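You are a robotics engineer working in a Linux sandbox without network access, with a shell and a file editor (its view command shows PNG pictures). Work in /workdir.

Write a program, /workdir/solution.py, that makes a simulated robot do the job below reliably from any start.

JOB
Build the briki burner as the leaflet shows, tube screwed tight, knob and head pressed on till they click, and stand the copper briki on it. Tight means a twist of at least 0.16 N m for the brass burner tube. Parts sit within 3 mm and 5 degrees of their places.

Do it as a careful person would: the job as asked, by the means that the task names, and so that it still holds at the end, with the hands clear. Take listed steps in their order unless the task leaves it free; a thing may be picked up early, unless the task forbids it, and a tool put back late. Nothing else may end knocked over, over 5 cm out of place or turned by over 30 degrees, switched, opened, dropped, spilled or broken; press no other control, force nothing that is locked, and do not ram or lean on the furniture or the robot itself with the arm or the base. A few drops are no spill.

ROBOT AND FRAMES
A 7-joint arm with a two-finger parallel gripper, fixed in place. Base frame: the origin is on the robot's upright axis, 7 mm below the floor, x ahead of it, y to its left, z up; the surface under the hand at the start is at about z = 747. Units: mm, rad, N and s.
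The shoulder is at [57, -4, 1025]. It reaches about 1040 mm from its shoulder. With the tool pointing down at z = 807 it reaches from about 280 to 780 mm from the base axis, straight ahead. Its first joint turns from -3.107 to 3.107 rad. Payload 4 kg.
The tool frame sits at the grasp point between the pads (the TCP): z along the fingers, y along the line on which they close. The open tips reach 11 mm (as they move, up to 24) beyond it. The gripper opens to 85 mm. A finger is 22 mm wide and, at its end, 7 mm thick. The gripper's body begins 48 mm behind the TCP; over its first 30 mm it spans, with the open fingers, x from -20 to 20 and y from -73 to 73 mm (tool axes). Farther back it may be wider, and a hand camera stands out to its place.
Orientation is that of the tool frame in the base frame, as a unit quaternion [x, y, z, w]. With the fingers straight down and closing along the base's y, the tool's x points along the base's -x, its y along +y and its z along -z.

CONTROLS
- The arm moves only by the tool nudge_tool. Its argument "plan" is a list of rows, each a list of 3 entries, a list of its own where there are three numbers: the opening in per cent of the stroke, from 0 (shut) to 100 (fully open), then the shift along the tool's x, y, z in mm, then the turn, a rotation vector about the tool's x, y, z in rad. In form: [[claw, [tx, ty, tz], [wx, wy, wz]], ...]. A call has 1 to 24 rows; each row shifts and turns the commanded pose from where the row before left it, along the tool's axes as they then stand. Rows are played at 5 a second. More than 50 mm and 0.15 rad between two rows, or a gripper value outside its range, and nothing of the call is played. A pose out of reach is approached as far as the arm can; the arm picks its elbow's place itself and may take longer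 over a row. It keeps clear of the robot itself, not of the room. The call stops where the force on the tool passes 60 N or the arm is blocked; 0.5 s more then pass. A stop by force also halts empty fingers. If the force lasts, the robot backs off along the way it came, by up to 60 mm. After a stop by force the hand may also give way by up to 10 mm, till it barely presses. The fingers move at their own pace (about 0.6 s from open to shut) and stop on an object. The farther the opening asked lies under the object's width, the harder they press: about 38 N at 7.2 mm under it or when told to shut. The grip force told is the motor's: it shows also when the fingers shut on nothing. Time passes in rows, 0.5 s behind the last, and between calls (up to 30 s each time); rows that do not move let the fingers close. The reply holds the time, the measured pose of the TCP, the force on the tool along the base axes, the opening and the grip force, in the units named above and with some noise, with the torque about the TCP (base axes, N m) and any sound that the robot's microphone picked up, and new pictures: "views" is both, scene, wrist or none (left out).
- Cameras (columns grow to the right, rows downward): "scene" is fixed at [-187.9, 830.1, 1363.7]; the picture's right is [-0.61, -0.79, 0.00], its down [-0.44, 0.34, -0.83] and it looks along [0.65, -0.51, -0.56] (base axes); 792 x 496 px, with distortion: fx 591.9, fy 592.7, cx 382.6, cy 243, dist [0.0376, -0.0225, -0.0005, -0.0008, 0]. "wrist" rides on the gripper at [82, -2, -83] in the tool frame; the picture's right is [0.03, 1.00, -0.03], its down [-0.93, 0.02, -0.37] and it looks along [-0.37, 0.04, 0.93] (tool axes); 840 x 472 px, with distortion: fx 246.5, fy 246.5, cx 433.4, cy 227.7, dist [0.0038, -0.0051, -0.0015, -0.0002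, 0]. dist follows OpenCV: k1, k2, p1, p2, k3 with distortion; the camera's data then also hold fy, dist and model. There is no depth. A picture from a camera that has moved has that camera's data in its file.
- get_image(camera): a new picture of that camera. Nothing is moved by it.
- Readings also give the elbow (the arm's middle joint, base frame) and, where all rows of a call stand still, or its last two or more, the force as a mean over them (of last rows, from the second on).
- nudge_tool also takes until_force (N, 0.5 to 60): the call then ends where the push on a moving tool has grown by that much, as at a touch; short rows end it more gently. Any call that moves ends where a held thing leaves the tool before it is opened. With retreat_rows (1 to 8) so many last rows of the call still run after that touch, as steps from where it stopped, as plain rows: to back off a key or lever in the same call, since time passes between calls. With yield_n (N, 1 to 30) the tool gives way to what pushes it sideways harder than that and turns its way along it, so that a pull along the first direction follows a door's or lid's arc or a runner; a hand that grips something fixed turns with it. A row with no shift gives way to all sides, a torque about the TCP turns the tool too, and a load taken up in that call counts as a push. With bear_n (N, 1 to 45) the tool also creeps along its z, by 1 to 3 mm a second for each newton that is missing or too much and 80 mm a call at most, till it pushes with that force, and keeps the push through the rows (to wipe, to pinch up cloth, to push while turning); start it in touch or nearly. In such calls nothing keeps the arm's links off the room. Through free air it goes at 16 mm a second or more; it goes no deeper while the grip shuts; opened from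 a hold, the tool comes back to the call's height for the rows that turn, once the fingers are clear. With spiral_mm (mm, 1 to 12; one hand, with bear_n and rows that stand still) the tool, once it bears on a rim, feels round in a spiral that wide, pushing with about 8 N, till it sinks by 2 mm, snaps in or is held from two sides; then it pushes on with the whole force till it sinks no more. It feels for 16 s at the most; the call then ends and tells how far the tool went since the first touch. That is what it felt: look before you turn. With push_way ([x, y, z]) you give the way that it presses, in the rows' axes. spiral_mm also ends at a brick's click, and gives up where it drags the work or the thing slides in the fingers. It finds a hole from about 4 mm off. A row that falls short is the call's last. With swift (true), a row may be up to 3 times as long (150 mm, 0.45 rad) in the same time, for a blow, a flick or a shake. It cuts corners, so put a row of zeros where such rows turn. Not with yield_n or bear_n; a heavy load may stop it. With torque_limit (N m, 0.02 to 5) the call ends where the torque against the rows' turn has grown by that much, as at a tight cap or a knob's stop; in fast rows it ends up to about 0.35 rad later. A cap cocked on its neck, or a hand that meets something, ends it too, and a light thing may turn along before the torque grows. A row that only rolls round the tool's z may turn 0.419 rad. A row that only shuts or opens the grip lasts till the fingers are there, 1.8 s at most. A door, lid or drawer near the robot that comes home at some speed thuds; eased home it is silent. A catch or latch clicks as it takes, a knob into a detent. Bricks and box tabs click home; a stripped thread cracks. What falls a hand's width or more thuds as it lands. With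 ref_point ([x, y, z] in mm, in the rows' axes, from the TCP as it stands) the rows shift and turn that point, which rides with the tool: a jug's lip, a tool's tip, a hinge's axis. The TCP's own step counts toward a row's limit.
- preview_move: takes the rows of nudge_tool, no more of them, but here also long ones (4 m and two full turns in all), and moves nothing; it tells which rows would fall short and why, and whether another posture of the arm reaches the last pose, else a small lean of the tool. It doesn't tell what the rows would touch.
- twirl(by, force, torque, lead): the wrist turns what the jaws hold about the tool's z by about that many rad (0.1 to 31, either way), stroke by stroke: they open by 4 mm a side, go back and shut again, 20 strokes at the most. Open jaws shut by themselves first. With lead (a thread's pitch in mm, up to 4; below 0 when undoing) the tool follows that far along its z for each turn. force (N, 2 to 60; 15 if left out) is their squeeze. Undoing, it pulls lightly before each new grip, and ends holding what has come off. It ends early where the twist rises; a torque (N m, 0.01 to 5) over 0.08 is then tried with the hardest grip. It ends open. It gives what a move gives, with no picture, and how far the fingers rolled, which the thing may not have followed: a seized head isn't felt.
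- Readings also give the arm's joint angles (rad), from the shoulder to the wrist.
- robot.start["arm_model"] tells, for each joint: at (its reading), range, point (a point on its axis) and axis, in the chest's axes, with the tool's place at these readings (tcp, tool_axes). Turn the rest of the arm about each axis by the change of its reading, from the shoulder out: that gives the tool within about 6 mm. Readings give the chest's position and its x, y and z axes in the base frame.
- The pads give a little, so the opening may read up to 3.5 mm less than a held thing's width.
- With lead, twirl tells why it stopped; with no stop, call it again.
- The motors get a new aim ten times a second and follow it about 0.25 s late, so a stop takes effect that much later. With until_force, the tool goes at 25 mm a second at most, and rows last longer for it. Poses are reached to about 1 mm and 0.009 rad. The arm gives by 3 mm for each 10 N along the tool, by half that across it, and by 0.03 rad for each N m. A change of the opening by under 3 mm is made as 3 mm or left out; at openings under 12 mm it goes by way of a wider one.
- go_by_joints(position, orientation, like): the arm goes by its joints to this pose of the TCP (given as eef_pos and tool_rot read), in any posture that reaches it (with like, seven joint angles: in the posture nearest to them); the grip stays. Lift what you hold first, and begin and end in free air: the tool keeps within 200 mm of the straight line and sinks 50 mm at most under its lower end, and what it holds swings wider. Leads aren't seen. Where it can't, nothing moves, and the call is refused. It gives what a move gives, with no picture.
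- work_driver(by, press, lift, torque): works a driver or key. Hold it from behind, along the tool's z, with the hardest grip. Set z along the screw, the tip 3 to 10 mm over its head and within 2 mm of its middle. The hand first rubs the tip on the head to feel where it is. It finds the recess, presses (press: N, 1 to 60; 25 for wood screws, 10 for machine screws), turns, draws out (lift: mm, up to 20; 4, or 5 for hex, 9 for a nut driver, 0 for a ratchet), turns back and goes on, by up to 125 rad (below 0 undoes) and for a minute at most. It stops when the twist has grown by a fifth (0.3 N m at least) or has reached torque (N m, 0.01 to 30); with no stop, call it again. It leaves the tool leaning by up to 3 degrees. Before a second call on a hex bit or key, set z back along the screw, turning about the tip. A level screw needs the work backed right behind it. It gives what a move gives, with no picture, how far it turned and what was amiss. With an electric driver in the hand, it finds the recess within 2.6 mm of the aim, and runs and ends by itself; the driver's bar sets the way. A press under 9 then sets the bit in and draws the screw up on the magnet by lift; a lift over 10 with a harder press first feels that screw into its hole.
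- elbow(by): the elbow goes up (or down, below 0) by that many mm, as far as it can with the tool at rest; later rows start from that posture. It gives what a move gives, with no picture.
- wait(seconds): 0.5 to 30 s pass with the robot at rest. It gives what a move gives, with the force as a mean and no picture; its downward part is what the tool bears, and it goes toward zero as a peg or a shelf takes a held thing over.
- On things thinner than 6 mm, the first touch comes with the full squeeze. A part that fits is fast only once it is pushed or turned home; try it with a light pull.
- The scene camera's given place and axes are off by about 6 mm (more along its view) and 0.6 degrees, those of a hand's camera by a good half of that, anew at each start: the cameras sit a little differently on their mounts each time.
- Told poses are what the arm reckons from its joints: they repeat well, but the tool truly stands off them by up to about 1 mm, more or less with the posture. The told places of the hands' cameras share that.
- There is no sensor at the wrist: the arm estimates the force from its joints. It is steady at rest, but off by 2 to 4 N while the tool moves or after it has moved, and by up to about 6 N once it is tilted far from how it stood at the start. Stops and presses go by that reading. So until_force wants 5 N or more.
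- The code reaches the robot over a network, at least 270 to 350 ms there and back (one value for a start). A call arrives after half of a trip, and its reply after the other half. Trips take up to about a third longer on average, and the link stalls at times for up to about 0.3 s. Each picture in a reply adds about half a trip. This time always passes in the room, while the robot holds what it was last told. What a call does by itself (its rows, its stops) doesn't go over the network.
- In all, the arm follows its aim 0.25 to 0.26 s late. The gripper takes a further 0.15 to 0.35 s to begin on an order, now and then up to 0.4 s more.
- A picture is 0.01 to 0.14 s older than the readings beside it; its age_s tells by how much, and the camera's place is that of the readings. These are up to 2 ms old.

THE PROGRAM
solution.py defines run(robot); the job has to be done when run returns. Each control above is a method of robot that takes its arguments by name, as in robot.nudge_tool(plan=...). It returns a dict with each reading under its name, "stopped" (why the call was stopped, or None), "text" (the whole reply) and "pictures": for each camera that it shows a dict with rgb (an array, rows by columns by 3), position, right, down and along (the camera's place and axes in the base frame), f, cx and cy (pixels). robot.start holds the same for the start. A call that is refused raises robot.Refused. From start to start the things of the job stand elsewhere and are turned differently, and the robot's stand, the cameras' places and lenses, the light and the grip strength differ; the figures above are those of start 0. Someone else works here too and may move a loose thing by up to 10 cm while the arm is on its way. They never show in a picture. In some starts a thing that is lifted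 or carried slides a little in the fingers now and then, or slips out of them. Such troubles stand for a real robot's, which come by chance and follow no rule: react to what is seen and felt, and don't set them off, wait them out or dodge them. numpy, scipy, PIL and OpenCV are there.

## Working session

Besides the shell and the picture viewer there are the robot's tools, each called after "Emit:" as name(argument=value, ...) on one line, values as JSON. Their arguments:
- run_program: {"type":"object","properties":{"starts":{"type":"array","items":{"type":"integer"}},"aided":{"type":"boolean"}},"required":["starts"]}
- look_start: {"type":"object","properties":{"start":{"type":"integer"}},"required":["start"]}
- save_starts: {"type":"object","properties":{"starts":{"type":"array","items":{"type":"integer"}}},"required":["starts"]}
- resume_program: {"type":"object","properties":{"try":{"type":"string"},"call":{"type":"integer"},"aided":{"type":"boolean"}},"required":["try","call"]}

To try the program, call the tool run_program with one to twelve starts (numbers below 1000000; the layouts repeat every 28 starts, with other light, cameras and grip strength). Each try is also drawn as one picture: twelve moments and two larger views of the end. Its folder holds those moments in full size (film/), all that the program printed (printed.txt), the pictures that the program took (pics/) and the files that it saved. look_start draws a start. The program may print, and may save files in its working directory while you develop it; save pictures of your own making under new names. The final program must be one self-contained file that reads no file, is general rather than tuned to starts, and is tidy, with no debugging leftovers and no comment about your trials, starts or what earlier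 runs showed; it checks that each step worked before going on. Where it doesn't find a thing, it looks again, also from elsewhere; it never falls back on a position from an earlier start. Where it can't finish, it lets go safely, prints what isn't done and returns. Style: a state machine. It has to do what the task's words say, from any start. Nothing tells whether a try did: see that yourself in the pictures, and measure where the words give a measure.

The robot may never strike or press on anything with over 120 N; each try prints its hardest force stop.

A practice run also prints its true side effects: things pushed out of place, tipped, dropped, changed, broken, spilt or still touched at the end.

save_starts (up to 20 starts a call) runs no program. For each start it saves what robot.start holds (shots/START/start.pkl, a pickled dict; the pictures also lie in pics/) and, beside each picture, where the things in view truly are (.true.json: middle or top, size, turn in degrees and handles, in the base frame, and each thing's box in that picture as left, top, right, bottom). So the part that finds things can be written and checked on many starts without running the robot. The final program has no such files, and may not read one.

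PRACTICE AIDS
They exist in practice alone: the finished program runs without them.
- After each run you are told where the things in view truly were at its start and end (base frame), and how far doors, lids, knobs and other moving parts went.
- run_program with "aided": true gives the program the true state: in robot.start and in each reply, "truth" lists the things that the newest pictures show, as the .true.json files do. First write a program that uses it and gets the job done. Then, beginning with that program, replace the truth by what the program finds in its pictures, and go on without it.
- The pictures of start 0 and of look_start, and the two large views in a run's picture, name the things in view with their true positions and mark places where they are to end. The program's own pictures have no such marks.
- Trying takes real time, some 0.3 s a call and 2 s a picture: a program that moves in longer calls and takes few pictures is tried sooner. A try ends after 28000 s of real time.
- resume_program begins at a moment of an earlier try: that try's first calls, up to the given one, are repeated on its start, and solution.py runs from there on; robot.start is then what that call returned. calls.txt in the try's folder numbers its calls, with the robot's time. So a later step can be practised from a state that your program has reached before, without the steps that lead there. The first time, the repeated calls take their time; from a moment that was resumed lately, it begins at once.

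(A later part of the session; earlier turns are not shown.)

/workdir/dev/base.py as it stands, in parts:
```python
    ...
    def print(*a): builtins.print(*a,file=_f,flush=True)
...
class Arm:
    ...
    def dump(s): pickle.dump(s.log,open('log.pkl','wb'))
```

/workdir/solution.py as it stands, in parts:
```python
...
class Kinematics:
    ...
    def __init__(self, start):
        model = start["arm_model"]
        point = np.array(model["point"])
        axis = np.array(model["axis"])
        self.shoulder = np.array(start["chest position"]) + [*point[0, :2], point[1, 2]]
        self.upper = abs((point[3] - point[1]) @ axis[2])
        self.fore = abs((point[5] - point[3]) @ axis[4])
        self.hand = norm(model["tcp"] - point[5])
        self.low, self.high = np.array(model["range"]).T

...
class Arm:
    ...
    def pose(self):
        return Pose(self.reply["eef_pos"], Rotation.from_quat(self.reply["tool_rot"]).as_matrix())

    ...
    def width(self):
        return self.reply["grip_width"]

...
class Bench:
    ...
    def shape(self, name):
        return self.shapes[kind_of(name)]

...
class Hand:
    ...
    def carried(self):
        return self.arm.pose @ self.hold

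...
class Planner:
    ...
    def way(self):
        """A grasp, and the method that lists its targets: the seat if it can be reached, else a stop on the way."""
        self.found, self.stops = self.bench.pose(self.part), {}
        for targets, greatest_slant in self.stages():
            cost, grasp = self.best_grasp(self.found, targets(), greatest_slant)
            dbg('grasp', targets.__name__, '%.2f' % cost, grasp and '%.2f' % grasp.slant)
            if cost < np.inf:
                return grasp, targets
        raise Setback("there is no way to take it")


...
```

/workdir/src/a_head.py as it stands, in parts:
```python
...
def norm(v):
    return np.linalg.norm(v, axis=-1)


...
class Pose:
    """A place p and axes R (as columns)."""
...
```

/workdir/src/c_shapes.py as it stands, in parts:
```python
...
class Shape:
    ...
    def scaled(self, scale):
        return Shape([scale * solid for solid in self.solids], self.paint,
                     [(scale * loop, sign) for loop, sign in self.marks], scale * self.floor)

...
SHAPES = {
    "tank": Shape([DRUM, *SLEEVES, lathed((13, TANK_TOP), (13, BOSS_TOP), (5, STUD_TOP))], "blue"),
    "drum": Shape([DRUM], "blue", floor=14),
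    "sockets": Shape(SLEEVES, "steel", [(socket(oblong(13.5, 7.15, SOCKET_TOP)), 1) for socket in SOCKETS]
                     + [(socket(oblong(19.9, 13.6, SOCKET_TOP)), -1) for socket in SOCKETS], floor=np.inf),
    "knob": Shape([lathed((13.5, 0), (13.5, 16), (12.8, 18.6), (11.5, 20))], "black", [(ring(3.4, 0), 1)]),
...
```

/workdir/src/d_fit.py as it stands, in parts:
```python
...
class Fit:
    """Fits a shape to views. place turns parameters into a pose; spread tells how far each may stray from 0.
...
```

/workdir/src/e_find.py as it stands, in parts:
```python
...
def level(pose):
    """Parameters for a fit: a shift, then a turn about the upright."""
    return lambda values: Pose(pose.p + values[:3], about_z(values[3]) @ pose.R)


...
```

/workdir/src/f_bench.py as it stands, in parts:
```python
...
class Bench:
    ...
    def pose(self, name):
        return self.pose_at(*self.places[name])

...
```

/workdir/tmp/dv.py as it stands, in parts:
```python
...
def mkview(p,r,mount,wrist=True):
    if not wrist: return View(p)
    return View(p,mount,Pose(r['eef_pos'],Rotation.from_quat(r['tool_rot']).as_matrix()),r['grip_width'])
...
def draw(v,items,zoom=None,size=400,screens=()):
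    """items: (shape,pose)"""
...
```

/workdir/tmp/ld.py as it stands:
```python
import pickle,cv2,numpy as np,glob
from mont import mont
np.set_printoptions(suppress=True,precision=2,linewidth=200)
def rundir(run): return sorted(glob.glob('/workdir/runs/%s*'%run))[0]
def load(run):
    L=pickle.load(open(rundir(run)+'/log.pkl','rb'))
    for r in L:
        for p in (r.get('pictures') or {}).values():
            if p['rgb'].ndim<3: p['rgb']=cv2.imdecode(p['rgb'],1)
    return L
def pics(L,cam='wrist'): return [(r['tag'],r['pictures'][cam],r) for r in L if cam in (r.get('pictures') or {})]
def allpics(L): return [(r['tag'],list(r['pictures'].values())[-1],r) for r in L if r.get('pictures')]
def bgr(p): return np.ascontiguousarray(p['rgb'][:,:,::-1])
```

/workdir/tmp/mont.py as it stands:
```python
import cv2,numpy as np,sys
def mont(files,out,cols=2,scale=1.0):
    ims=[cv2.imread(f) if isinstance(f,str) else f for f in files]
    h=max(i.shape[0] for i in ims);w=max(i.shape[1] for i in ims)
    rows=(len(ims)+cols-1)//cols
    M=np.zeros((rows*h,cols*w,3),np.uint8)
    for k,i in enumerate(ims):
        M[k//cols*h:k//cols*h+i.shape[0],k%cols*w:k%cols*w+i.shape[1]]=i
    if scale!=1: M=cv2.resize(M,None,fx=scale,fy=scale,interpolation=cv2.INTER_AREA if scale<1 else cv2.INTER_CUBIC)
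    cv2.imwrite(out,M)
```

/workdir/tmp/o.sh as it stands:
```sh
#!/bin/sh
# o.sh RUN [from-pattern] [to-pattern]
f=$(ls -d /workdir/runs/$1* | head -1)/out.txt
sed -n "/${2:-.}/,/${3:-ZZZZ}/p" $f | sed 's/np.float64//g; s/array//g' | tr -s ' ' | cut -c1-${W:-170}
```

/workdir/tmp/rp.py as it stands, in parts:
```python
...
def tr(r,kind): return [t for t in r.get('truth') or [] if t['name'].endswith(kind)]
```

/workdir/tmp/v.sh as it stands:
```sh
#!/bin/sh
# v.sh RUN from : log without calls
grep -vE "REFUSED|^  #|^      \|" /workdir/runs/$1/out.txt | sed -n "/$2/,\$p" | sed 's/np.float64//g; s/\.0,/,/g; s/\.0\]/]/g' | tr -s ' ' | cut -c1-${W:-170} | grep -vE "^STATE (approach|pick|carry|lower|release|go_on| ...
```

View /workdir/runs/057_start163/film.png

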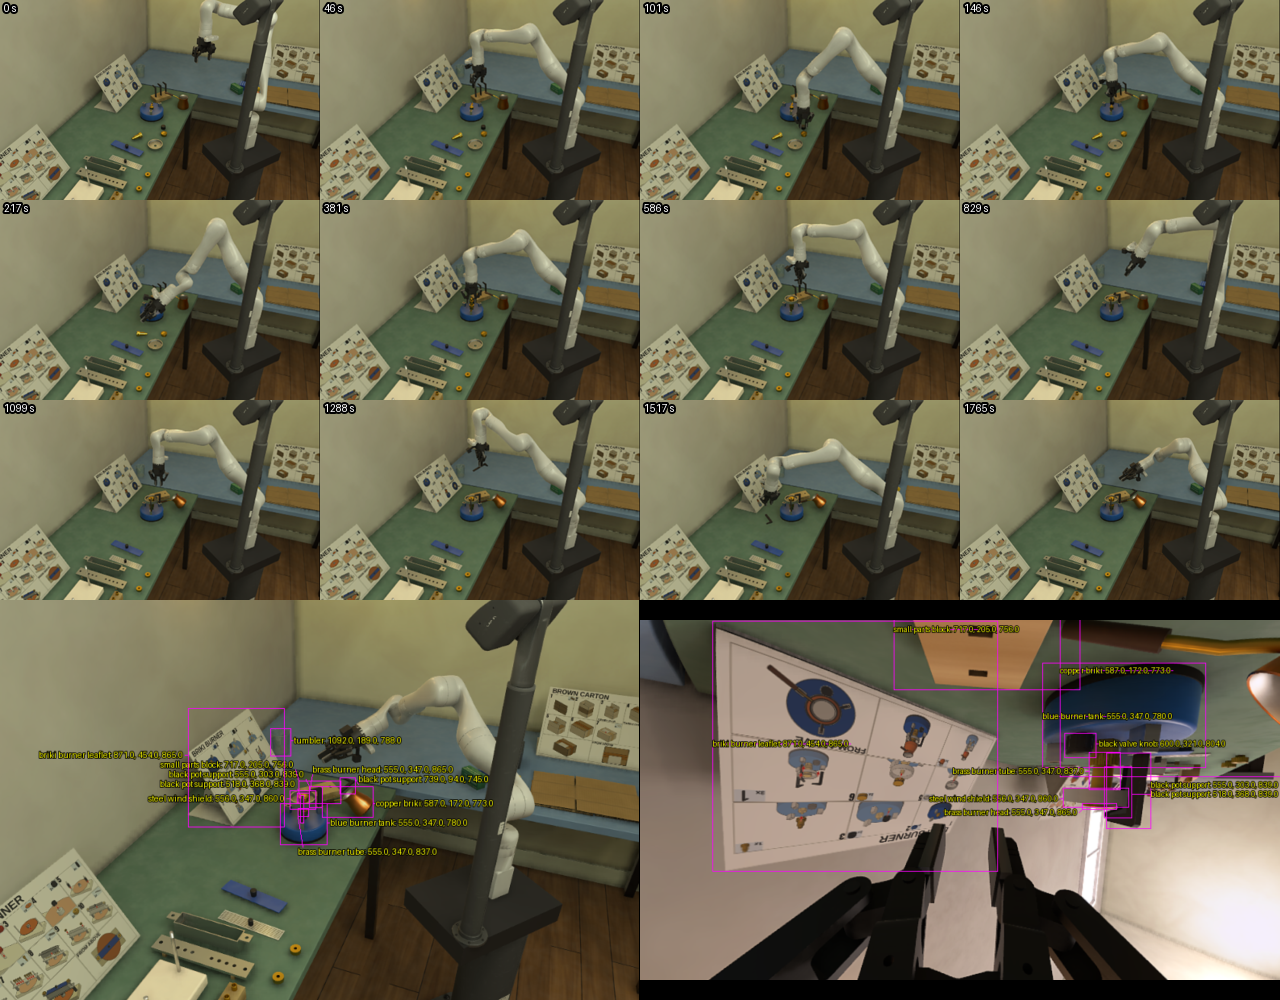

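```bash
cd /workdir; grep "sight block\|spot block" runs/057_start163/out.txt | tr -s ' ' | cut -c1-120 | sed -n '6,24p'; cd tmp; python3 -c "
from rp import *
L=load('057_start163');last=None;k=-1
for i,r in enumerate(L):
    k+='wrist' in r['pictures']
    for t in tr(r,'briki'):
        c=np.array(t['centre'])
        if last is None or norm(c-last)>2: print(i,k,r['time'],r['tag'],c,t['tilt'],r['eef_pos'])
        last=c
"; cd ..; grep -n "height 19.4" runs/057_start163/out.txt; W=170 tmp/o.sh 057_start163 | grep -B22 -A28 "height 19.4" | cut -c1-190
```

```text
spot block [([705.0, 204.0, 742.0], 0, 0.69), ([705.0, 204.0, 742.0], 0, 0.69), ([705.0, 204.0, 742.0], 0, 0.68)] ERR [0
sight block [ 0.11 0.19 0. -0. ] q 0.97 in 0.94 shown 1.00 ERR [0.8 0.4 0. ] -0.5 tilt 0
sight block [-0.1 -0.09 0. 0. ] q 1.00 in 0.98 shown 0.93 ERR [0.7 0.3 0. ] -0.5 tilt 0
spot block [([715.0, 204.0, 742.0], 0, 0.73), ([715.0, 204.0, 742.0], 0, 0.73), ([715.0, 204.0, 742.0], 0, 0.72)] ERR [0
spot block [([715.0, 204.0, 742.0], 0, 0.82), ([715.0, 204.0, 742.0], 0, 0.82), ([715.0, 204.0, 742.0], 0, 0.82)] ERR [0
spot block [([715.0, 204.0, 742.0], 0, 0.77), ([715.0, 204.0, 742.0], 0, 0.77), ([715.0, 204.0, 742.0], 0, 0.77)] 
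sight block [-0.09 1.05 0. -0. ] q 1.00 in 0.75 shown 0.10 ERR [-0.1 1. 0. ] 179.9 tilt 0
spot block [([715.0, 204.0, 742.0], 0, 0.75), ([715.0, 204.0, 742.0], 0, 0.75), ([715.0, 204.0, 742.0], 0, 0.73)] ERR [0
spot block [([715.0, 204.0, 742.0], 0, 0.77), ([715.0, 204.0, 742.0], 0, 0.77), ([715.0, 204.0, 742.0], 0, 0.76)] ERR [-
sight block [ 0.25 0.46 0. -0. ] q 1.00 in 0.83 shown 0.09 ERR [0.2 0.8 0. ] 180.0 tilt 0
spot block [([715.0, 204.0, 742.0], 0, 0.75), ([715.0, 204.0, 742.0], 0, 0.75), ([715.0, 204.0, 742.0], 0, 0.74)] ERR [ 
spot block [([715.0, 205.0, 742.0], 0, 0.77), ([715.0, 205.0, 742.0], 0, 0.77), ([715.0, 205.0, 742.0], 0, 0.77)] ERR [0
sight block [-0.23 0.16 0. 0. ] q 1.00 in 0.75 shown 0.09 ERR [0.2 0.8 0. ] -179.9 tilt 0
spot block [([715.0, 204.0, 742.0], 0, 0.75), ([715.0, 204.0, 742.0], 0, 0.75), ([715.0, 204.0, 742.0], 0, 0.74)] ERR [0
spot block [([715.0, 204.0, 742.0], 0, 0.77), ([715.0, 204.0, 742.0], 0, 0.77), ([715.0, 204.0, 742.0], 0, 0.76)] ERR [ 
sight block [0. 0. 0. 0.] q 0.00 in 0.00 shown 0.00 ERR [-1.7 -0. 0. ] -177.9 tilt 0
spot block [([718.0, 204.0, 742.0], 0, 0.71), ([718.0, 204.0, 742.0], 0, 0.71), ([718.0, 204.0, 742.0], 0, 0.71)] ERR [0
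spot block [([718.0, 205.0, 742.0], 0, 0.77), ([718.0, 205.0, 742.0], 0, 0.74), ([718.0, 205.0, 742.0], 0, 0.74)] ERR [0
sight block [0. 0. 0. 0.] q 0.00 in 0.00 shown 0.00 ERR [0.6 0.7 0. ] 1.3 tilt 0
0 -1 666.1 start [566. 153. 798.] 0 [700.0, 246.5, 889.1]
100 32 989.6 go<feel<lower [589. 168. 785.] 31 [640.2, 192.8, 824.9]
101 32 991.5 go<feel<lower [599. 178. 773.] 48 [640.7, 193.7, 802.3]
105 32 997.9 grip<release [594. 169. 773.] 48 [640.4, 192.8, 801.6]
107 32 1001.0 go<move<rise [590. 173. 773.] 48 [646.2, 188.2, 872.2]
118 36 1033.8 go<feel<close_on [587. 175. 773.] 48 [651.7, 261.5, 771.6]
150 45 1125.9 go<feel<close_on [587. 171. 773.] 48 [650.2, 254.1, 768.9]
184:height 19.4 entry 0.0
STATE recover support 3
 #61 grip<recover t962 [706.0, 204.6, 988.6] F [0.0, -0.5, -1.2] w 6.4 q3 -0.00
 #62 go<move<rise t963 [705.3, 204.6, 1039.1] F [-0.1, -0.6, -2.1] w 6.4 q3 -0.09
 #63 swing<travel<look_at t969 [665.0, 189.3, 1013.9] F [-0.4, 0.0, -0.4] w 6.4 q3 -0.01
 TRUE support 3 [ 0.14 -0.54 -1.19] tilt 35 vs 36 w 6.4
spot block [([715.0, 204.0, 742.0], 0, 0.75), ([715.0, 204.0, 742.0], 0, 0.75), ([715.0, 204.0, 742.0], 0, 0.74)] ERR [0.3 0. 0. ] -180.0 tilt 0
 #64 swing<travel<look_at t974 [676.1, 218.9, 1037.1] F [0.1, 0.5, 0.3] w 6.4 q3 -0.05
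 TRUE support 3 [ 0.47 -0.35 -1.62] tilt 52 vs 53 w 6.4
spot block [([715.0, 204.0, 742.0], 0, 0.77), ([715.0, 204.0, 742.0], 0, 0.77), ([715.0, 204.0, 742.0], 0, 0.76)] ERR [ 0.3 -0. 0. ] -179.9 tilt 0
STATE carry support 3
 REFUSED go_by_joints it found no way there; nothing moved
 #65 swing<travel<carry t980 [659.2, 204.3, 981.2] F [-0.5, -0.4, 0.2] w 6.4 q3 -0.03
 #66 swing<travel<carry t984 [640.0, 192.6, 942.5] F [0.4, -0.2, 0.5] w 6.4 q3 -0.00
STATE lower support 3
 #67 go<feel<lower {'until_force': 9} t990 [640.2, 192.8, 824.9] F [-0.9, -0.8, 0.7] w 6.4 q3 -0.00
 #68 go<feel<lower {'until_force': 9} t992 [640.7, 193.7, 802.3] F [-0.9, 0.6, 4.2] w 6.4 q3 -0.00
 #69 go<feel<lower {'until_force': 7.0} t993 [641.5, 192.6, 801.7] F [-0.3, 0.4, 3.5] w 6.4 q3 -0.00
 | stopped in row 3: the force on the tool changed by as much as was asked; the commanded pose now lies on the row's line, as far along as the tool got
 #70 go<feel<lower {'until_force': 7.0} t995 [640.8, 193.1, 801.7] F [-1.2, 0.3, 2.8] w 6.4 q3 -0.00
 | stopped in row 4: the force on the tool changed by as much as was asked; the commanded pose now lies on the row's line, as far along as the tool got
 #71 go<feel<lower {'until_force': 7.0} t996 [640.8, 193.6, 801.6] F [-1.0, -0.1, 2.5] w 6.4 q3 -0.00
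 | stopped in row 3: the force on the tool changed by as much as was asked; the commanded pose now lies on the row's line, as far along as the tool got
height 19.4 entry 0.0
 TRUE support 3 [ 0.07 0.1 -0.62] tilt 72 vs 72 w 6.4
STATE release support 3
 #72 grip<release t998 [640.4, 192.8, 801.6] F [-0.6, 0.4, 2.9] w 12.1 q3 -0.00
 #73 go<move<release t999 [645.8, 188.1, 821.7] F [-0.8, 0.4, 0.1] w 12.1 q3 0.00
 #74 go<move<rise t1001 [646.2, 188.2, 872.2] F [-0.5, 0.8, 1.8] w 12.1 q3 0.00
STATE find support 3
 #75 swing<travel<look_at t1005 [575.1, 186.5, 920.3] F [-0.1, 0.7, -0.7] w 12.1 q3 -0.00
spot support 3 [([677.0, 255.0, 745.0], 90, 0.59), ([679.0, 255.0, 745.0], 90, 0.38), ([569.0, 273.0, 745.0], 90, 0.34)] ERR [ 3. 29.9 0.1] 0.0 tilt 90
 #76 swing<travel<look_at t1012 [623.2, 270.4, 930.5] F [-0.2, 0.6, -0.2] w 12.1 q3 -0.05
spot support 3 [([677.0, 255.0, 745.0], 90, 0.62), ([679.0, 255.0, 745.0], 90, 0.41), ([572.0, 272.0, 745.0], 90, 0.36)] ERR [ 3. 29.9 0.1] 0.0 tilt 90
STATE choose support 3
grasp seats inf None
grasp stands inf None
grasp beds 4.01 1.57
STATE approach support 3
 #77 grip<approach t1021 [623.1, 270.1, 930.5] F [-0.1, 0.6, -0.2] w 26.8 q3 -0.05
 #78 swing<travel<approach t1027 [651.7, 259.1, 877.1] F [-0.2, 0.6, 1.3] w 26.8 q3 0.01
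sight support 3 [1.29 0.34 0. 0.01] q 0.48 in 0.86 shown 0.76 ERR [ 4.1 29.9 0.1] 0.0 tilt 90
 #79 go<move<approach t1029 [652.9, 259.3, 811.9] F [-1.1, 0.8, 1.1] w 26.8 q3 0.01
sight support 3 [-1.81 0.51 0. 0.01] q 0.44 in 0.90 shown 0.70 ERR [ 2.1 30.1 0.1] 0.0 tilt 90
STATE pick support 3
 #80 go<move<close_on t1030 [651.1, 259.7, 802.3] F [0.4, 1.5, 0.4] w 26.8 q3 0.01
 #81 go<feel<close_on {'until_force': 10} t1034 [651.7, 261.5, 771.6] F [0.2, 1.3, 6.3] w 26.8 q3 0.01
 #82 grip<close_on<pick t1035 [650.7, 259.1, 768.0] F [-0.4, 0.0, 1.3] w 12.8 q3 0.01
 #83 go<move<rise t1037 [651.5, 259.6, 813.0] F [-0.8, 0.6, 0.1] w 0.0 q3 0.01
 | stopped in row 4: the held thing left the tool; the commanded pose is now the measured one
PRINT support 3: it slipped out of the fingers
STATE recover support 3
```

```bash
cd /workdir; grep -l "did not go into its seat" runs/0[3-5]*/out.txt; tmp/v.sh 034_start90 "STATE choose support 1" | grep -v "^sight block\|^tank" | head -40 | cut -c1-120; grep -h "TRUE support" runs/0[3-5][0-6]*/out.txt | python3 -c "
import sys,re,collections
c=collections.Counter()
for l in sys.stdin:
    z=float(re.findall(r'\[(.*)\]',l)[0].split()[2]);c[int(z//5*5)]+=1
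print(sorted(c.items()))"
```

```text
runs/034_start90/out.txt
runs/051_start143/out.txt
runs/052_start146/out.txt
runs/052_start147/out.txt
runs/056_start161/out.txt
runs/056_start163/out.txt
runs/057_start163/out.txt
grasp 1.26 ('0.00', array([ 0.32, 0.97, 0. , 1.04, 0.05, 1.11, -1.04]))
 TRUE support 1 [ 0.21 -0.28 -0.41] tilt 0 vs 0 w 6.1
 TRUE support 1 [ 0.31 -0.98 -0.81] tilt 0 vs 0 w 6.1
height -0.8 entry 24.6
 TRUE support 1 [ 0.21 -0.88 -0.61] tilt 0 vs 0 w 6.1
STATE check support 1
seated support 1 [ 0.58 -0.08 -0.83 0. ] q 0.88 in 0.98 shown 1.00 1 ERR [ 1.4 -0.7 -0.6] 0.1 tilt 0
check [ 0.58 -0.08 -0.83] False
grasp 1.26 ('0.00', array([ 0.29, 0.89, 0. , 1.22, 0.05, 1.01, -1.01]))
 TRUE support 2 [-0.45 -0.45 -0.99] tilt 0 vs 0 w 6.1
 TRUE support 2 [-0.68 -0.48 -1.21] tilt 0 vs 0 w 6.1
height -0.6 entry 24.6
 TRUE support 2 [-0.95 0.53 -0.37] tilt 0 vs 0 w 6.1
STATE check support 2
seated support 2 [ 0.35 0.06 -0.34 0. ] q 0.85 in 0.98 shown 1.00 1 ERR [ 0.6 -1.2 -0.1] -0.0 tilt 0
check [ 0.35 0.06 -0.34] False
grasp 0.63 ('0.00', array([0.25, 0.82, 0. , 1.37, 0.05, 0.92, 2.16]))
 TRUE support 3 [ 3.28 -1.5 34.93] tilt 3 vs 0 w 6.1
drum [ 0.32 -0.28 0. 0. ] q 0.88 n 129 in 0.68
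 TRUE support 3 [ 2.53 -1.27 34.34] tilt 4 vs 0 w 6.1
drum [ 0.68 -0.38 0. 0. ] q 0.89 n 108 in 0.53
height 58.0 entry 24.6
 TRUE support 3 [ 0.7 -0.56 34.26] tilt 6 vs 0 w 6.1
height 56.3
 TRUE support 3 [-0.7 -2.89 33.74] tilt 7 vs 1 w 6.1
PRINT support 3: it did not go into its seat
 TRUE support 3 [-0.19 -2.55 33.3 ] tilt 10 vs 17 w 6.1
spot drum (array([596.92, 327.24, 730.56]), (0.3413308847441796))
drum [ 0.04 -0. 0. 0. ] q 0.93 n 95 in 0.79
drum [-0.01 0.01 0. 0. ] q 0.95 n 93 in 0.78
 TRUE support 3 [-0.16 -2.51 33.93] tilt 8 vs 0 w 6.1
drum [ 0.75 -0.11 0. 0. ] q 0.88 n 128 in 0.74
 TRUE support 3 [-1.97 -2.69 34.01] tilt 10 vs 0 w 6.1
drum [ 0.85 -0.28 0. 0. ] q 0.90 n 105 in 0.52
height 55.4 entry 24.6
 TRUE support 3 [-3.57 -2.02 33.59] tilt 12 vs 0 w 6.1
height 24.5
 TRUE support 3 [-7.91 -0.75 33.64] tilt 16 vs 0 w 6.1
STATE check support 3
seated support 3 [-0.26 -0.06 6.46 0. ] q 0.18 in 0.11 shown 1.00 1 ERR [-37.1 -61.2 6.7] 120.0 tilt 2
[(-15, 1), (-5, 706), (0, 124), (5, 10), (20, 6), (25, 30), (30, 21), (35, 3)]
```

```bash
cd /workdir; for r in 051_start143 052_start146 052_start147 056_start161; do echo == $r; tmp/v.sh $r "STATE survey" | grep -v "^sight block\|^tank\|^spot\|^drum" | grep -B5 -A16 "did not go into its seat" | cut -c1-100 | head -26; done
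```

```text
== 051_start143
 TRUE support 3 [ 1.76 -0.43 28.55] tilt 3 vs 0 w 5.9
height 28.9 entry 24.3
 TRUE support 3 [ 1.52 -0.62 28.59] tilt 2 vs 0 w 5.9
height 27.1
 TRUE support 3 [ 3.63 0.43 25.78] tilt 1 vs 1 w 5.9
PRINT support 3: it did not go into its seat
 TRUE support 3 [ 2.79 1.38 26.85] tilt 16 vs 17 w 5.9
 TRUE support 3 [ 2.21 -0.23 26.3 ] tilt 2 vs 0 w 5.9
 TRUE support 3 [ 2.54 0.05 26.3 ] tilt 1 vs 0 w 5.9
height 51.4 entry 24.3
 TRUE support 3 [ 2.64 -0.88 26.17] tilt 0 vs 0 w 5.9
height 26.7
 TRUE support 3 [ 3.27 0.29 25.48] tilt 2 vs 1 w 5.9
STATE check support 3
seated support 3 [-0.93 0.09 -1.41 0. ] q 0.95 in 0.98 shown 1.00 1 ERR [-1. 0.3 -1.7] 1.3 tilt 2
check [-0.93 0.09 -1.41] False
PRINT support 3: in its place
STATE centre briki
centre [0.09 0.52 0. 0. ] q 0.76 n 257 in 0.94 ERR [-0.2 0.2 0. ] 0.3 tilt 0
grasp seats 0.38 0.00
sight briki [-0.92 2.26 0. -0.04] q 0.76 in 0.98 shown 1.00 ERR [ 0.1 1.4 -0.8] 1.0 tilt 0
sight briki [-0.29 0.17 0. -0. ] q 0.69 in 0.97 shown 1.00 ERR [-0.2 1.6 -0.8] 0.9 tilt 0
== 052_start146
 TRUE knob [ 0.45 -0.05 0.04] tilt 179 vs 0 w 26.5
height 13.5 entry 12.6
 TRUE knob [ 0.46 -0.3 0.33] tilt 179 vs 0 w 26.5
height 12.7
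 TRUE knob [ 0.36 -0.58 -0.6 ] tilt 179 vs 0 w 26.0
PRINT knob: it did not go into its seat
 TRUE knob [ 0.58 0.58 -0.15] tilt 125 vs 55 w 26.0
 TRUE knob [ 0.8 0.51 -0.4 ] tilt 179 vs 0 w 26.0
 TRUE knob [-0.24 0.47 -0.48] tilt 179 vs 0 w 26.0
height 13.1 entry 12.6
 TRUE knob [ 0.65 -0.13 -0.33] tilt 179 vs 0 w 26.0
height 12.6
 TRUE knob [ 0.15 0.25 -0.62] tilt 180 vs 1 w 26.0
PRINT knob: it did not go into its seat
 TRUE knob [ 0.69 0.23 -0.33] tilt 125 vs 55 w 26.0
 TRUE knob [ 0.53 0.37 -0.1 ] tilt 179 vs 0 w 26.0
 TRUE knob [-0.02 0.43 -1.18] tilt 179 vs 0 w 26.0
height 12.6 entry 12.6
 TRUE knob [ 0.57 -0.17 -0.95] tilt 180 vs 0 w 26.0
height 12.6
 TRUE knob [ 0.7 0.61 -1.06] tilt 180 vs 1 w 26.0
PRINT knob: it did not go into its seat
 TRUE knob [ 0.76 -0.15 -0.02] tilt 125 vs 54 w 26.0
height 0.3 entry 0.0
 TRUE knob [ 0.73 0.1 -0.2 ] tilt 179 vs 0 w 26.0
grasp seats 0.41 0.00
== 052_start147
 TRUE support 3 [-0.91 0.56 28.62] tilt 3 vs 0 w 6.1
height 52.9 entry 24.5
 TRUE support 3 [-1.11 0.65 28.65] tilt 3 vs 0 w 6.1
height 51.6
 TRUE support 3 [-4.35 0.74 26.93] tilt 1 vs 0 w 6.1
PRINT support 3: it did not go into its seat
 TRUE support 3 [-3.45 0.67 27.18] tilt 24 vs 25 w 6.1
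 TRUE support 3 [-6.35 0.39 32.16] tilt 2 vs 0 w 6.1
 TRUE support 3 [-5.65 -1.41 31.98] tilt 3 vs 0 w 6.1
height 51.0 entry 19.6
 TRUE support 3 [-5.91 -2.81 31.9 ] tilt 4 vs 0 w 6.1
height 49.5
 TRUE support 3 [-6.01 -3.91 30.41] tilt 5 vs 0 w 6.5
PRINT support 3: it did not go into its seat
 TRUE support 3 [-5.54 -1.9 29.99] tilt 23 vs 25 w 6.5
 TRUE support 3 [-5.68 -3.82 30.78] tilt 7 vs 8 w 6.5
height 17.2 entry 0.0
 TRUE support 3 [-4.29 -2.07 30.11] tilt 71 vs 72 w 6.5
STATE find support 3
grasp seats 1.77 0.26
sight support 3 [ 0.12 -0.55 0. 0. ] q 1.00 in 0.98 shown 1.00 ERR [ 0.1 -0.8 0.7] 0.0 tilt 71
sight support 3 [ 0.06 0.07 0. -0. ] q 0.96 in 0.98 shown 1.00 ERR [ 0.2 -0.6 0.7] 0.0 tilt 71
 TRUE support 3 [-5.37 -0.64 7.44] tilt 4 vs 0 w 6.1
 TRUE support 3 [-5.57 -0.49 7.08] tilt 4 vs 0 w 6.1
height 31.8 entry 24.5
 TRUE support 3 [-6.11 -0.41 6.96] tilt 4 vs 0 w 6.1
== 056_start161
 TRUE support 2 [-2.53 0.43 26.49] tilt 3 vs 0 w 6.5
height 30.5 entry 25.5
 TRUE support 2 [-2.3 0.31 27.02] tilt 2 vs 0 w 6.5
height 26.9
 TRUE support 2 [-1.79 1.22 26.68] tilt 2 vs 1 w 6.5
PRINT support 2: it did not go into its seat
 TRUE support 2 [-1.71 1.01 26.21] tilt 20 vs 17 w 6.5
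 TRUE support 2 [-1.99 1.41 26.11] tilt 4 vs 0 w 6.5
 TRUE support 2 [-2.1 0.38 28.94] tilt 3 vs 0 w 6.5
height 36.3 entry 25.5
 TRUE support 2 [-2.48 0.93 28.73] tilt 3 vs 0 w 6.5
height 29.4
 TRUE support 2 [-3.02 0.33 29.17] tilt 2 vs 1 w 6.5
STATE check support 2
seated support 2 [-0.09 -0.3 1.61 0. ] q 0.88 in 0.96 shown 1.00 1 ERR [-1.6 0.2 1.1] -0.2 tilt 2
check [-0.09 -0.3 1.61] False
PRINT support 2: in its place
grasp seats 0.71 0.00
 TRUE support 3 [ 0.54 -0.56 -0.39] tilt 0 vs 0 w 6.5
 TRUE support 3 [-0.06 -0.34 -0.59] tilt 0 vs 0 w 6.5
height 1.0 entry 25.5
 TRUE support 3 [ 0.16 -0.2 -0.52] tilt 0 vs 0 w 6.5
```

```bash
cd /workdir; ls -la runs/0{34_start90,51_start143,52_start147,56_start161,56_start163,57_start163}/log.pkl; cat tmp/t25.py 2>/dev/null | head -30; sed -n 1,142p src/c_shapes.py; sed -n 156,180p src/c_shapes.py
```

```text
-rw-r--r-- 1 agent agent 33629724 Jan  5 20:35 runs/051_start143/log.pkl
-rw-r--r-- 1 agent agent 35154574 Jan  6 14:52 runs/056_start161/log.pkl
-rw-r--r-- 1 agent agent 38632734 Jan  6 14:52 runs/056_start163/log.pkl
-rw-r--r-- 1 agent agent 59871513 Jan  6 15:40 runs/057_start163/log.pkl
from rp import *
D=pickle.load(open('carry.pkl','rb'));out={}
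for d in D:
    d['pic']['rgb']=cv2.imdecode(d['pic']['rgb'],1);v=mkview(d['pic'],d['r'],d['mount']);sh=SHAPES[d['k']].scaled(d['s']);P=Pose(d['p'],d['R'])
    fits=[Fit([v],sh,level(P+-dz*Z),(.3,.3,5,0),4) for dz in (range(0,41,5) if d['k'] in('support','tube') else (0,5,10))]
    f=max(fits,key=lambda f:f.quality*f.inside);dz=f.pose.p[2]-P.p[2];e=dz-d['off'][2]
    out.setdefault(d['k'],[]).append((e,f.quality*f.inside,f.count))
    if abs(d['off'][2])>2.2 or abs(e)>3: print(d['run'],d['k'],'true %.1f got %.1f'%(d['off'][2],dz),'q %.2f in %.2f n %d; at0 %.2f'%(f.quality,f.inside,f.count,fits[0].quality*fits[0].inside))
for k,a in out.items(): a=np.array(a);print(k,len(a),'err',np.percentile(a[:,0],(5,25,50,75,95)),'q',np.percentile(a[:,1],(5,50)),'n',np.percentile(a[:,2],(5,50)))
# ---------------------------------------------------------------- shapes

def ring(radius, z, count=40):
    angle = np.arange(count) * TAU / count
    return np.c_[radius * np.cos(angle), radius * np.sin(angle), np.full(count, float(z))]


def lathed(*profile):
    """A convex solid of revolution from (radius, height) pairs."""
    return np.vstack([ring(radius, z) for radius, z in profile])


def oblong(length, width, z):
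    return np.array([[-1, -1, 0], [1, -1, 0], [1, 1, 0], [-1, 1, 0]]) * [length / 2, width / 2, 0] + z * Z


def box(xs, ys, zs):
    return np.array(list(itertools.product(xs, ys, zs)), float)


def plate(outline, thickness):
    return np.array([(x, side * thickness / 2, z) for x, z in outline for side in (-1, 1)])


def rod(start, end, radius):
    """A round bar between two (x, z) points."""
    slope = about_y(np.arctan2(end[0] - start[0], end[1] - start[1]))
    return np.vstack([ring(radius, 0, 16) @ slope.T + [x, 0, z] for x, z in (start, end)])


def spread_out(points, count):
    """So many of the points, as far from each other as may be."""
    chosen, gap = [], norm(points - points.mean(0))
    for _ in range(count):
        chosen.append(points[gap.argmax()])
        gap = np.minimum(gap, norm(points - chosen[-1]))
    return np.array(chosen)


def skin_of(solids, spacing):
    """Points about so far apart on the surface of solids."""
    points = []
    for solid in solids:
        for a, b, c in solid[ConvexHull(solid).simplices]:
            u, v = np.meshgrid(*(np.linspace(0, 1, int(2 * norm(end - a) / spacing) + 2) for end in (b, c)))
            points.append(a + np.outer(u[u + v <= 1], b - a) + np.outer(v[u + v <= 1], c - a))
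    points = np.vstack([*solids, *points])
    return points[np.unique(np.rint(points / spacing), axis=0, return_index=True)[1]]


class Shape:
    """What a thing looks like, in its own frame (z up from its foot).

    solids: convex pieces, whose joint outline is looked for where it is more than floor above their lowest point.
    paint: the name of its colour.
    marks: loops on faces that look up, or at height 0 on the underside;
        each with +1 if it is brighter outside, -1 if inside, else 0.
    """

    def __init__(self, solids, paint, marks=(), floor=-1.0):
        self.solids, self.paint, self.marks, self.floor = solids, paint, marks, floor

    def scaled(self, scale):
        return Shape([scale * solid for solid in self.solids], self.paint,
                     [(scale * loop, sign) for loop, sign in self.marks], scale * self.floor)

    def above(self, floor):
        return Shape(self.solids, self.paint, self.marks, floor)

    def at(self, pose):
        return [pose(solid) for solid in self.solids]

    def corners(self):
        return np.vstack(self.solids)

    def faces(self):
        return [np.unique(ConvexHull(solid).equations.round(4), axis=0) for solid in self.solids]

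    def distance(self, points):
        """About how far points lie outside; below 0 they are inside."""
        return np.min([(points @ face[:, :3].T + face[:, 3]).max(-1) for face in self.faces], 0)

    def skin(self):
        return skin_of(self.solids, 3)

    def probes(self):
        """Points spread just under the surface."""
        low, high = self.corners.min(0), self.corners.max(0)
        points = np.random.default_rng(0).uniform(low, high, (6000, 3))
        depth, floor = -self.distance(points), min(low[2] + self.floor, high[2])
        return spread_out(points[(depth > 1.5) & (depth < 5) & (points[:, 2] > floor - 5)], 48)


# The tank's x axis points at its valve stem, a support's away from its arm, the briki's along its handle.
TANK_RADIUS, TANK_TOP = 75.0, 46.5
STEM, STEM_TOP = np.array([50.5, 0.0, 50.3]), 63.2
BOSS_TOP, STUD_TOP = 62.7, 74.7
SOCKET_FLOOR, SOCKET_TOP = 47.0, 72.2
SOCKETS = [Pose(57.9 * heading(angle), about_z(angle)) for angle in np.radians([60, 180, -60])]
KNURL_RADIUS, TUBE_SHOULDER, TUBE_LENGTH = 14.8, 45.5, 60.0
SUPPORT_LENGTH, SUPPORT_THICKNESS = 96.0, 6.3
BLOCK_TOP, SLOT_FLOOR, SLOT_PITCH, SLOT_LEAN = 27.7, 7.6, 42.2, -0.05
BRIKI_RIM, BRIKI_HEIGHT = 31.3, 78.0

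SLEEVES = [socket(box((-10, 10), (-6.8, 6.8), (TANK_TOP, SOCKET_TOP))) for socket in SOCKETS]
DRUM = lathed((TANK_RADIUS, 6), (TANK_RADIUS, 42), (74.2, 45), (71.5, TANK_TOP))
TUBE = [lathed((KNURL_RADIUS, 0), (KNURL_RADIUS, 16)), lathed((10.6, 16), (10.6, TUBE_SHOULDER)),
        lathed((6.3, TUBE_SHOULDER), (6.3, 58.5), (5.2, TUBE_LENGTH))]
SHAPES = {
    "tank": Shape([DRUM, *SLEEVES, lathed((13, TANK_TOP), (13, BOSS_TOP), (5, STUD_TOP))], "blue"),
    "drum": Shape([DRUM], "blue", floor=14),
    "sockets": Shape(SLEEVES, "steel", [(socket(oblong(13.5, 7.15, SOCKET_TOP)), 1) for socket in SOCKETS]
                     + [(socket(oblong(19.9, 13.6, SOCKET_TOP)), -1) for socket in SOCKETS], floor=np.inf),
    "knob": Shape([lathed((13.5, 0), (13.5, 16), (12.8, 18.6), (11.5, 20))], "black", [(ring(3.4, 0), 1)]),
    "tube": Shape(TUBE, "brass"),
    "upright tube": Shape(TUBE, "brass", [(ring(5.6, TUBE_LENGTH), -1), (ring(10.6, TUBE_SHOULDER), -1)]),
    "shield": Shape([lathed((40.3, 0), (40.3, 16.8))], "steel",
                    [(ring(40.3, 16.8), 0), (ring(7.35, 2.8), 0), (ring(40.3, 0), 0), (ring(7.35, 0), 0)], floor=16),
    "head": Shape([lathed((16.9, 0), (16.9, 14)), lathed((17.9, 14), (17.9, 17.3), (12, 19), (1, 20))], "brass",
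                  [(ring(17.8, 17.1), 0), (ring(16.9, 0), 0), (ring(6.7, 0), 1)], floor=15),
    "support": Shape([plate([(-6.35, 0), (6.35, 0), (6.35, 92), (2.3, 96), (-6.35, 96)], SUPPORT_THICKNESS),
                      plate([(-6.35, 84.5), (-6.35, 96), (-35.85, 96), (-35.85, 89.7)], SUPPORT_THICKNESS)], "black"),
    "block": Shape([box((-36.85, 36.85), (-63.3, 63.3), (0, BLOCK_TOP))], "wood",
                   [(oblong(73.7, 126.6, BLOCK_TOP), 0)], floor=24),
    "briki": Shape([lathed((35, 0), (38.5, 5), (39, 14), (36.5, 32), (28.5, 60)),
                    lathed((28.5, 60), (BRIKI_RIM, BRIKI_HEIGHT - 1), (BRIKI_RIM, BRIKI_HEIGHT)),
                    rod((29, 61), (46, 73), 2.7), rod((46, 73), (71, 84), 2.7), rod((71, 84), (125, 104), 6)],
                   "copper", [(ring(BRIKI_RIM - 0.6, BRIKI_HEIGHT), 0)]),
}


def resting(kind, *leans):
    """The poses of a thing on the table, for leans given as its tilt and its turn about its own axis, in degrees."""
    turns = [about_y(tilt) @ about_z(spin) for tilt, spin in np.radians(leans)]
    return [Pose(-(SHAPES[kind].corners @ R[2]).min() * Z, R) for R in turns]


# The ways in which things can rest on the table, the usual one first.

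def finger_solids(opening):
    """The fingers, their links and the palm in the tool frame."""
    tip, half = tip_reach(opening), opening / 2
    knuckle = box((-20, 20), (half + 3, half + 25), [tip - 44])
    finger = [box((-11, 11), (half, half + 7.5), (tip - 38, tip)),
              np.vstack([box((-8, 8), (half + 5, half + 11), [tip - 3]),
                         box((-11, 11), (half + 1, half + 16), [tip - 44])]),
              np.vstack([knuckle, box((-14, 14), (half + 20, half + 36), [tip - 62]),
                         box((-20, 20), (8, 66), [-85])])]
    return finger + [solid * [1, -1, 1] for solid in finger] + [box((-21, 21), (-30, 30), (-85, -47))]


@functools.cache
def hand_balls(opening):
    """The hand as balls (x, y, z, radius) in the tool frame: fingers, links, body, cameras and wrist."""
    solids = finger_solids(opening)
    fingers, links = skin_of(solids[0:2] + solids[3:5], 5), skin_of([solids[2], *solids[5:]], 12)
    return np.vstack([np.c_[fingers, np.zeros(len(fingers))], np.c_[links, np.full(len(links), 2)],
                      [(0, 0, -z, 46) for z in range(125, 320, 30)], [(-35, 0, -120, 32), (55, 0, -115, 26)],
                      [(85, y, -95, 30) for y in (-10, 10)], [(70, y, -160, 27) for y in (-30, 0, 30)]])

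ls: cannot access 'runs/034_start90/log.pkl': No such file or directory
ls: cannot access 'runs/052_start147/log.pkl': No such file or directory
```

```bash
cd /workdir/tmp; ls -la carry.pkl ../runs/056*/log.pkl | awk '{print $5,$9}'; cat > t71.py <<'E'
# collect pictures with a support in hand, by replaying runs with their own code
import sys,pickle,cv2,numpy as np,builtins
from ld import load
class End(Exception): pass
class Fake:
    class Refused(Exception): pass
    def __init__(s,L): s.L=L;s.start=L[0];s.i=0
    def __getattr__(s,name):
        def g(**k):
            if s.i+1>=len(s.L): raise End('over')
            n=s.L[s.i+1]
            if name=='go_by_joints' and (n['name']!=name or np.abs(np.subtract(n['args']['position'],k['position'])).max()>.05): raise Fake.Refused('x')
            s.i+=1
            if n['name']!=name: raise End((s.i,name))
            return n
        return g
for run in sys.argv[1:]:
    G={'__name__':'sol'};exec(open('/workdir/runs/%s/solution.py'%run).read(),G)
    G['dbg']=lambda *a,**k:None
    L=load(run);F=Fake(L);job=G['Job'](F);h=job.hand;D=[];old=h.sight
    def sight(name):
        if h.load and h.load.startswith('support'):
            r=L[F.i+1];P=h.carried();c=h.bench.shape(h.load).corners;c=P((c.max(0)+c.min(0))/2)
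            T=[t for t in r.get('truth') or [] if t['name'].endswith('support')]
            if T:
                t=min(T,key=lambda t:np.linalg.norm(c-t['centre']));p=r['pictures']['wrist']
                D.append(dict(run=run,k='support',pic=p|dict(rgb=cv2.imencode('.png',p['rgb'])[1]),r={k:r[k] for k in('eef_pos','tool_rot','grip_width')},mount=h.bench.mount.copy(),s=h.bench.scale,p=P.p,R=P.R,off=t['centre']-c))
        return old(name)
    h.sight=sight
    try: job.run()
    except End as e: print('end',e)
    print(run,len(D),F.i,len(L),flush=True);pickle.dump(D,open('held_%s.pkl'%run,'wb'));del L,F,job,h
E
(python3 t71.py 051_start143 057_start163 056_start1{56,57,58,59,60} > l1.txt 2>&1 &  python3 t71.py 056_start1{61,62,63,64,65,66,67} > l2.txt 2>&1; wait); cat l1.txt l2.txt
```

```text
38308182 ../runs/056_start156/log.pkl
33335045 ../runs/056_start157/log.pkl
35292455 ../runs/056_start158/log.pkl
36945101 ../runs/056_start159/log.pkl
42270613 ../runs/056_start160/log.pkl
35154574 ../runs/056_start161/log.pkl
38771484 ../runs/056_start162/log.pkl
38632734 ../runs/056_start163/log.pkl
36902085 ../runs/056_start164/log.pkl
40383114 ../runs/056_start165/log.pkl
42037154 ../runs/056_start166/log.pkl
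31151412 ../runs/056_start167/log.pkl
051_start143 8 219 220
057_start163 20 387 388
056_start156 6 306 307
056_start157 6 292 293
056_start158 6 260 261
056_start159 6 297 298
056_start160 6 286 287
056_start161 8 302 303
056_start162 6 308 309
056_start163 7 325 326
056_start164 6 288 289
056_start165 6 322 323
056_start166 6 316 317
056_start167 6 260 261ls: cannot access 'carry.pkl': No such file or directory
```

```bash
cd /workdir/tmp; cat > t72.py <<'E'
from rp import *
import glob
D=[d for f in sorted(glob.glob('held_*.pkl')) for d in pickle.load(open(f,'rb'))];ims=[]
for n,d in enumerate(D):
    d['pic']['rgb']=cv2.imdecode(d['pic']['rgb'],1);v=mkview(d['pic'],d['r'],d['mount']);sh=SHAPES['support'].scaled(d['s']);P=Pose(d['p'],d['R'])
    fits=[Fit([v],sh,level(P+-dz*Z),(.3,.3,5,0),4) for dz in range(0,41,5)]
    f=max(fits,key=lambda f:f.quality*f.inside);dz=f.pose.p[2]-P.p[2];e=dz-d['off'][2]
    if abs(d['off'][2])>4 or abs(e)>4:
        print(n,d['run'],'side %.1f sl %.1f'%(P.R[:,0]@v.tool.R[:,0],-v.tool.R[2,2]),'true %.1f got %.1f'%(d['off'][2],dz),' '.join('%.2f'%(f.quality*f.inside) for f in fits))
        im=draw(v,[(sh,P+d['off'][2]*Z)],2,250);cv2.putText(im,str(n),(4,16),0,.6,(0,255,255));ims.append(im)
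ims=ims[:24];ims+=[ims[0]*0]*(-len(ims)%6)
cv2.imwrite('a.jpg',np.vstack([np.hstack(ims[i:i+6]) for i in range(0,len(ims),6)]));print(len(D))
E
python3 t72.py
```

```text
4 051_start143 side -1.0 sl 1.0 true -28.9 got -26.9 0.29 0.40 0.39 0.53 0.67 0.72 0.52 0.52 0.53
5 051_start143 side -1.0 sl 1.0 true -28.6 got -24.3 0.30 0.33 0.65 0.89 0.84 0.84 0.88 0.88 0.68
6 051_start143 side -1.0 sl 1.0 true -26.3 got -20.3 0.37 0.43 0.43 0.68 0.68 0.69 0.47 0.47 0.47
7 051_start143 side -1.0 sl 1.0 true -26.3 got -21.7 0.28 0.46 0.76 0.83 0.81 0.79 0.79 0.79 0.81
11 056_start156 side 1.0 sl 1.0 true 2.1 got -2.0 0.95 0.92 0.75 0.86 0.69 0.69 0.56 0.56 0.54
22 056_start158 side 1.0 sl 1.0 true -26.7 got -23.8 0.47 0.63 0.63 0.89 0.89 0.91 0.80 0.71 0.66
23 056_start158 side 1.0 sl 1.0 true -25.6 got -24.0 0.38 0.43 0.57 0.86 0.86 0.79 0.79 0.86 0.64
36 056_start160 side 1.0 sl 1.0 true -4.9 got -6.2 0.89 0.89 0.89 0.79 0.54 0.53 0.53 0.48 0.53
37 056_start160 side 1.0 sl 1.0 true -4.1 got -3.0 0.91 0.91 0.91 0.85 0.85 0.60 0.60 0.60 0.56
40 056_start161 side 1.0 sl 1.0 true -26.9 got -21.9 0.52 0.71 0.69 0.90 0.90 0.90 0.90 0.64 0.62
41 056_start161 side 1.0 sl 1.0 true -26.5 got -20.7 0.48 0.52 0.85 0.88 0.88 0.76 0.74 0.69 0.75
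42 056_start161 side 1.0 sl 1.0 true -26.1 got -25.9 0.46 0.65 0.69 0.93 0.95 0.95 0.95 0.67 0.67
43 056_start161 side 1.0 sl 1.0 true -28.9 got -19.9 0.45 0.52 0.88 0.88 0.88 0.83 0.83 0.83 0.66
45 056_start161 side 1.0 sl 1.0 true 0.6 got -20.1 0.56 0.57 0.71 0.69 0.69 0.68 0.61 0.62 0.51
56 056_start163 side -1.0 sl 1.0 true -35.9 got -40.3 0.17 0.20 0.78 0.76 0.76 0.78 0.79 0.79 0.79
57 056_start163 side -1.0 sl 1.0 true -35.3 got -41.2 0.24 0.24 0.21 0.32 0.72 0.72 0.72 0.77 0.77
58 056_start163 side -1.0 sl 1.0 true -34.4 got -38.6 0.21 0.19 0.23 0.33 0.75 0.76 0.79 0.76 0.76
60 056_start164 side 1.0 sl 1.0 true -2.9 got -21.4 0.87 0.87 0.83 0.86 0.90 0.83 0.83 0.83 0.77
68 056_start165 side 1.0 sl 1.0 true -3.1 got -18.6 0.87 0.87 0.98 0.98 0.98 0.91 0.91 0.91 0.71
83 057_start163 side -1.0 sl 1.0 true -35.2 got -31.9 0.24 0.18 0.68 0.68 0.69 0.69 0.69 0.66 0.66
84 057_start163 side -1.0 sl 1.0 true -35.6 got -36.8 0.29 0.34 0.55 0.57 0.51 0.51 0.65 0.66 0.58
85 057_start163 side -1.0 sl 1.0 true -35.2 got -39.5 0.23 0.23 0.77 0.74 0.75 0.74 0.74 0.74 0.73
86 057_start163 side -1.0 sl 1.0 true -34.8 got -42.2 0.32 0.32 0.36 0.35 0.35 0.76 0.76 0.77 0.76
98 057_start163 side -0.0 sl 0.4 true -4.7 got -1.1 0.42 0.40 0.38 0.28 0.25 0.19 0.18 0.15 0.11
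103
```

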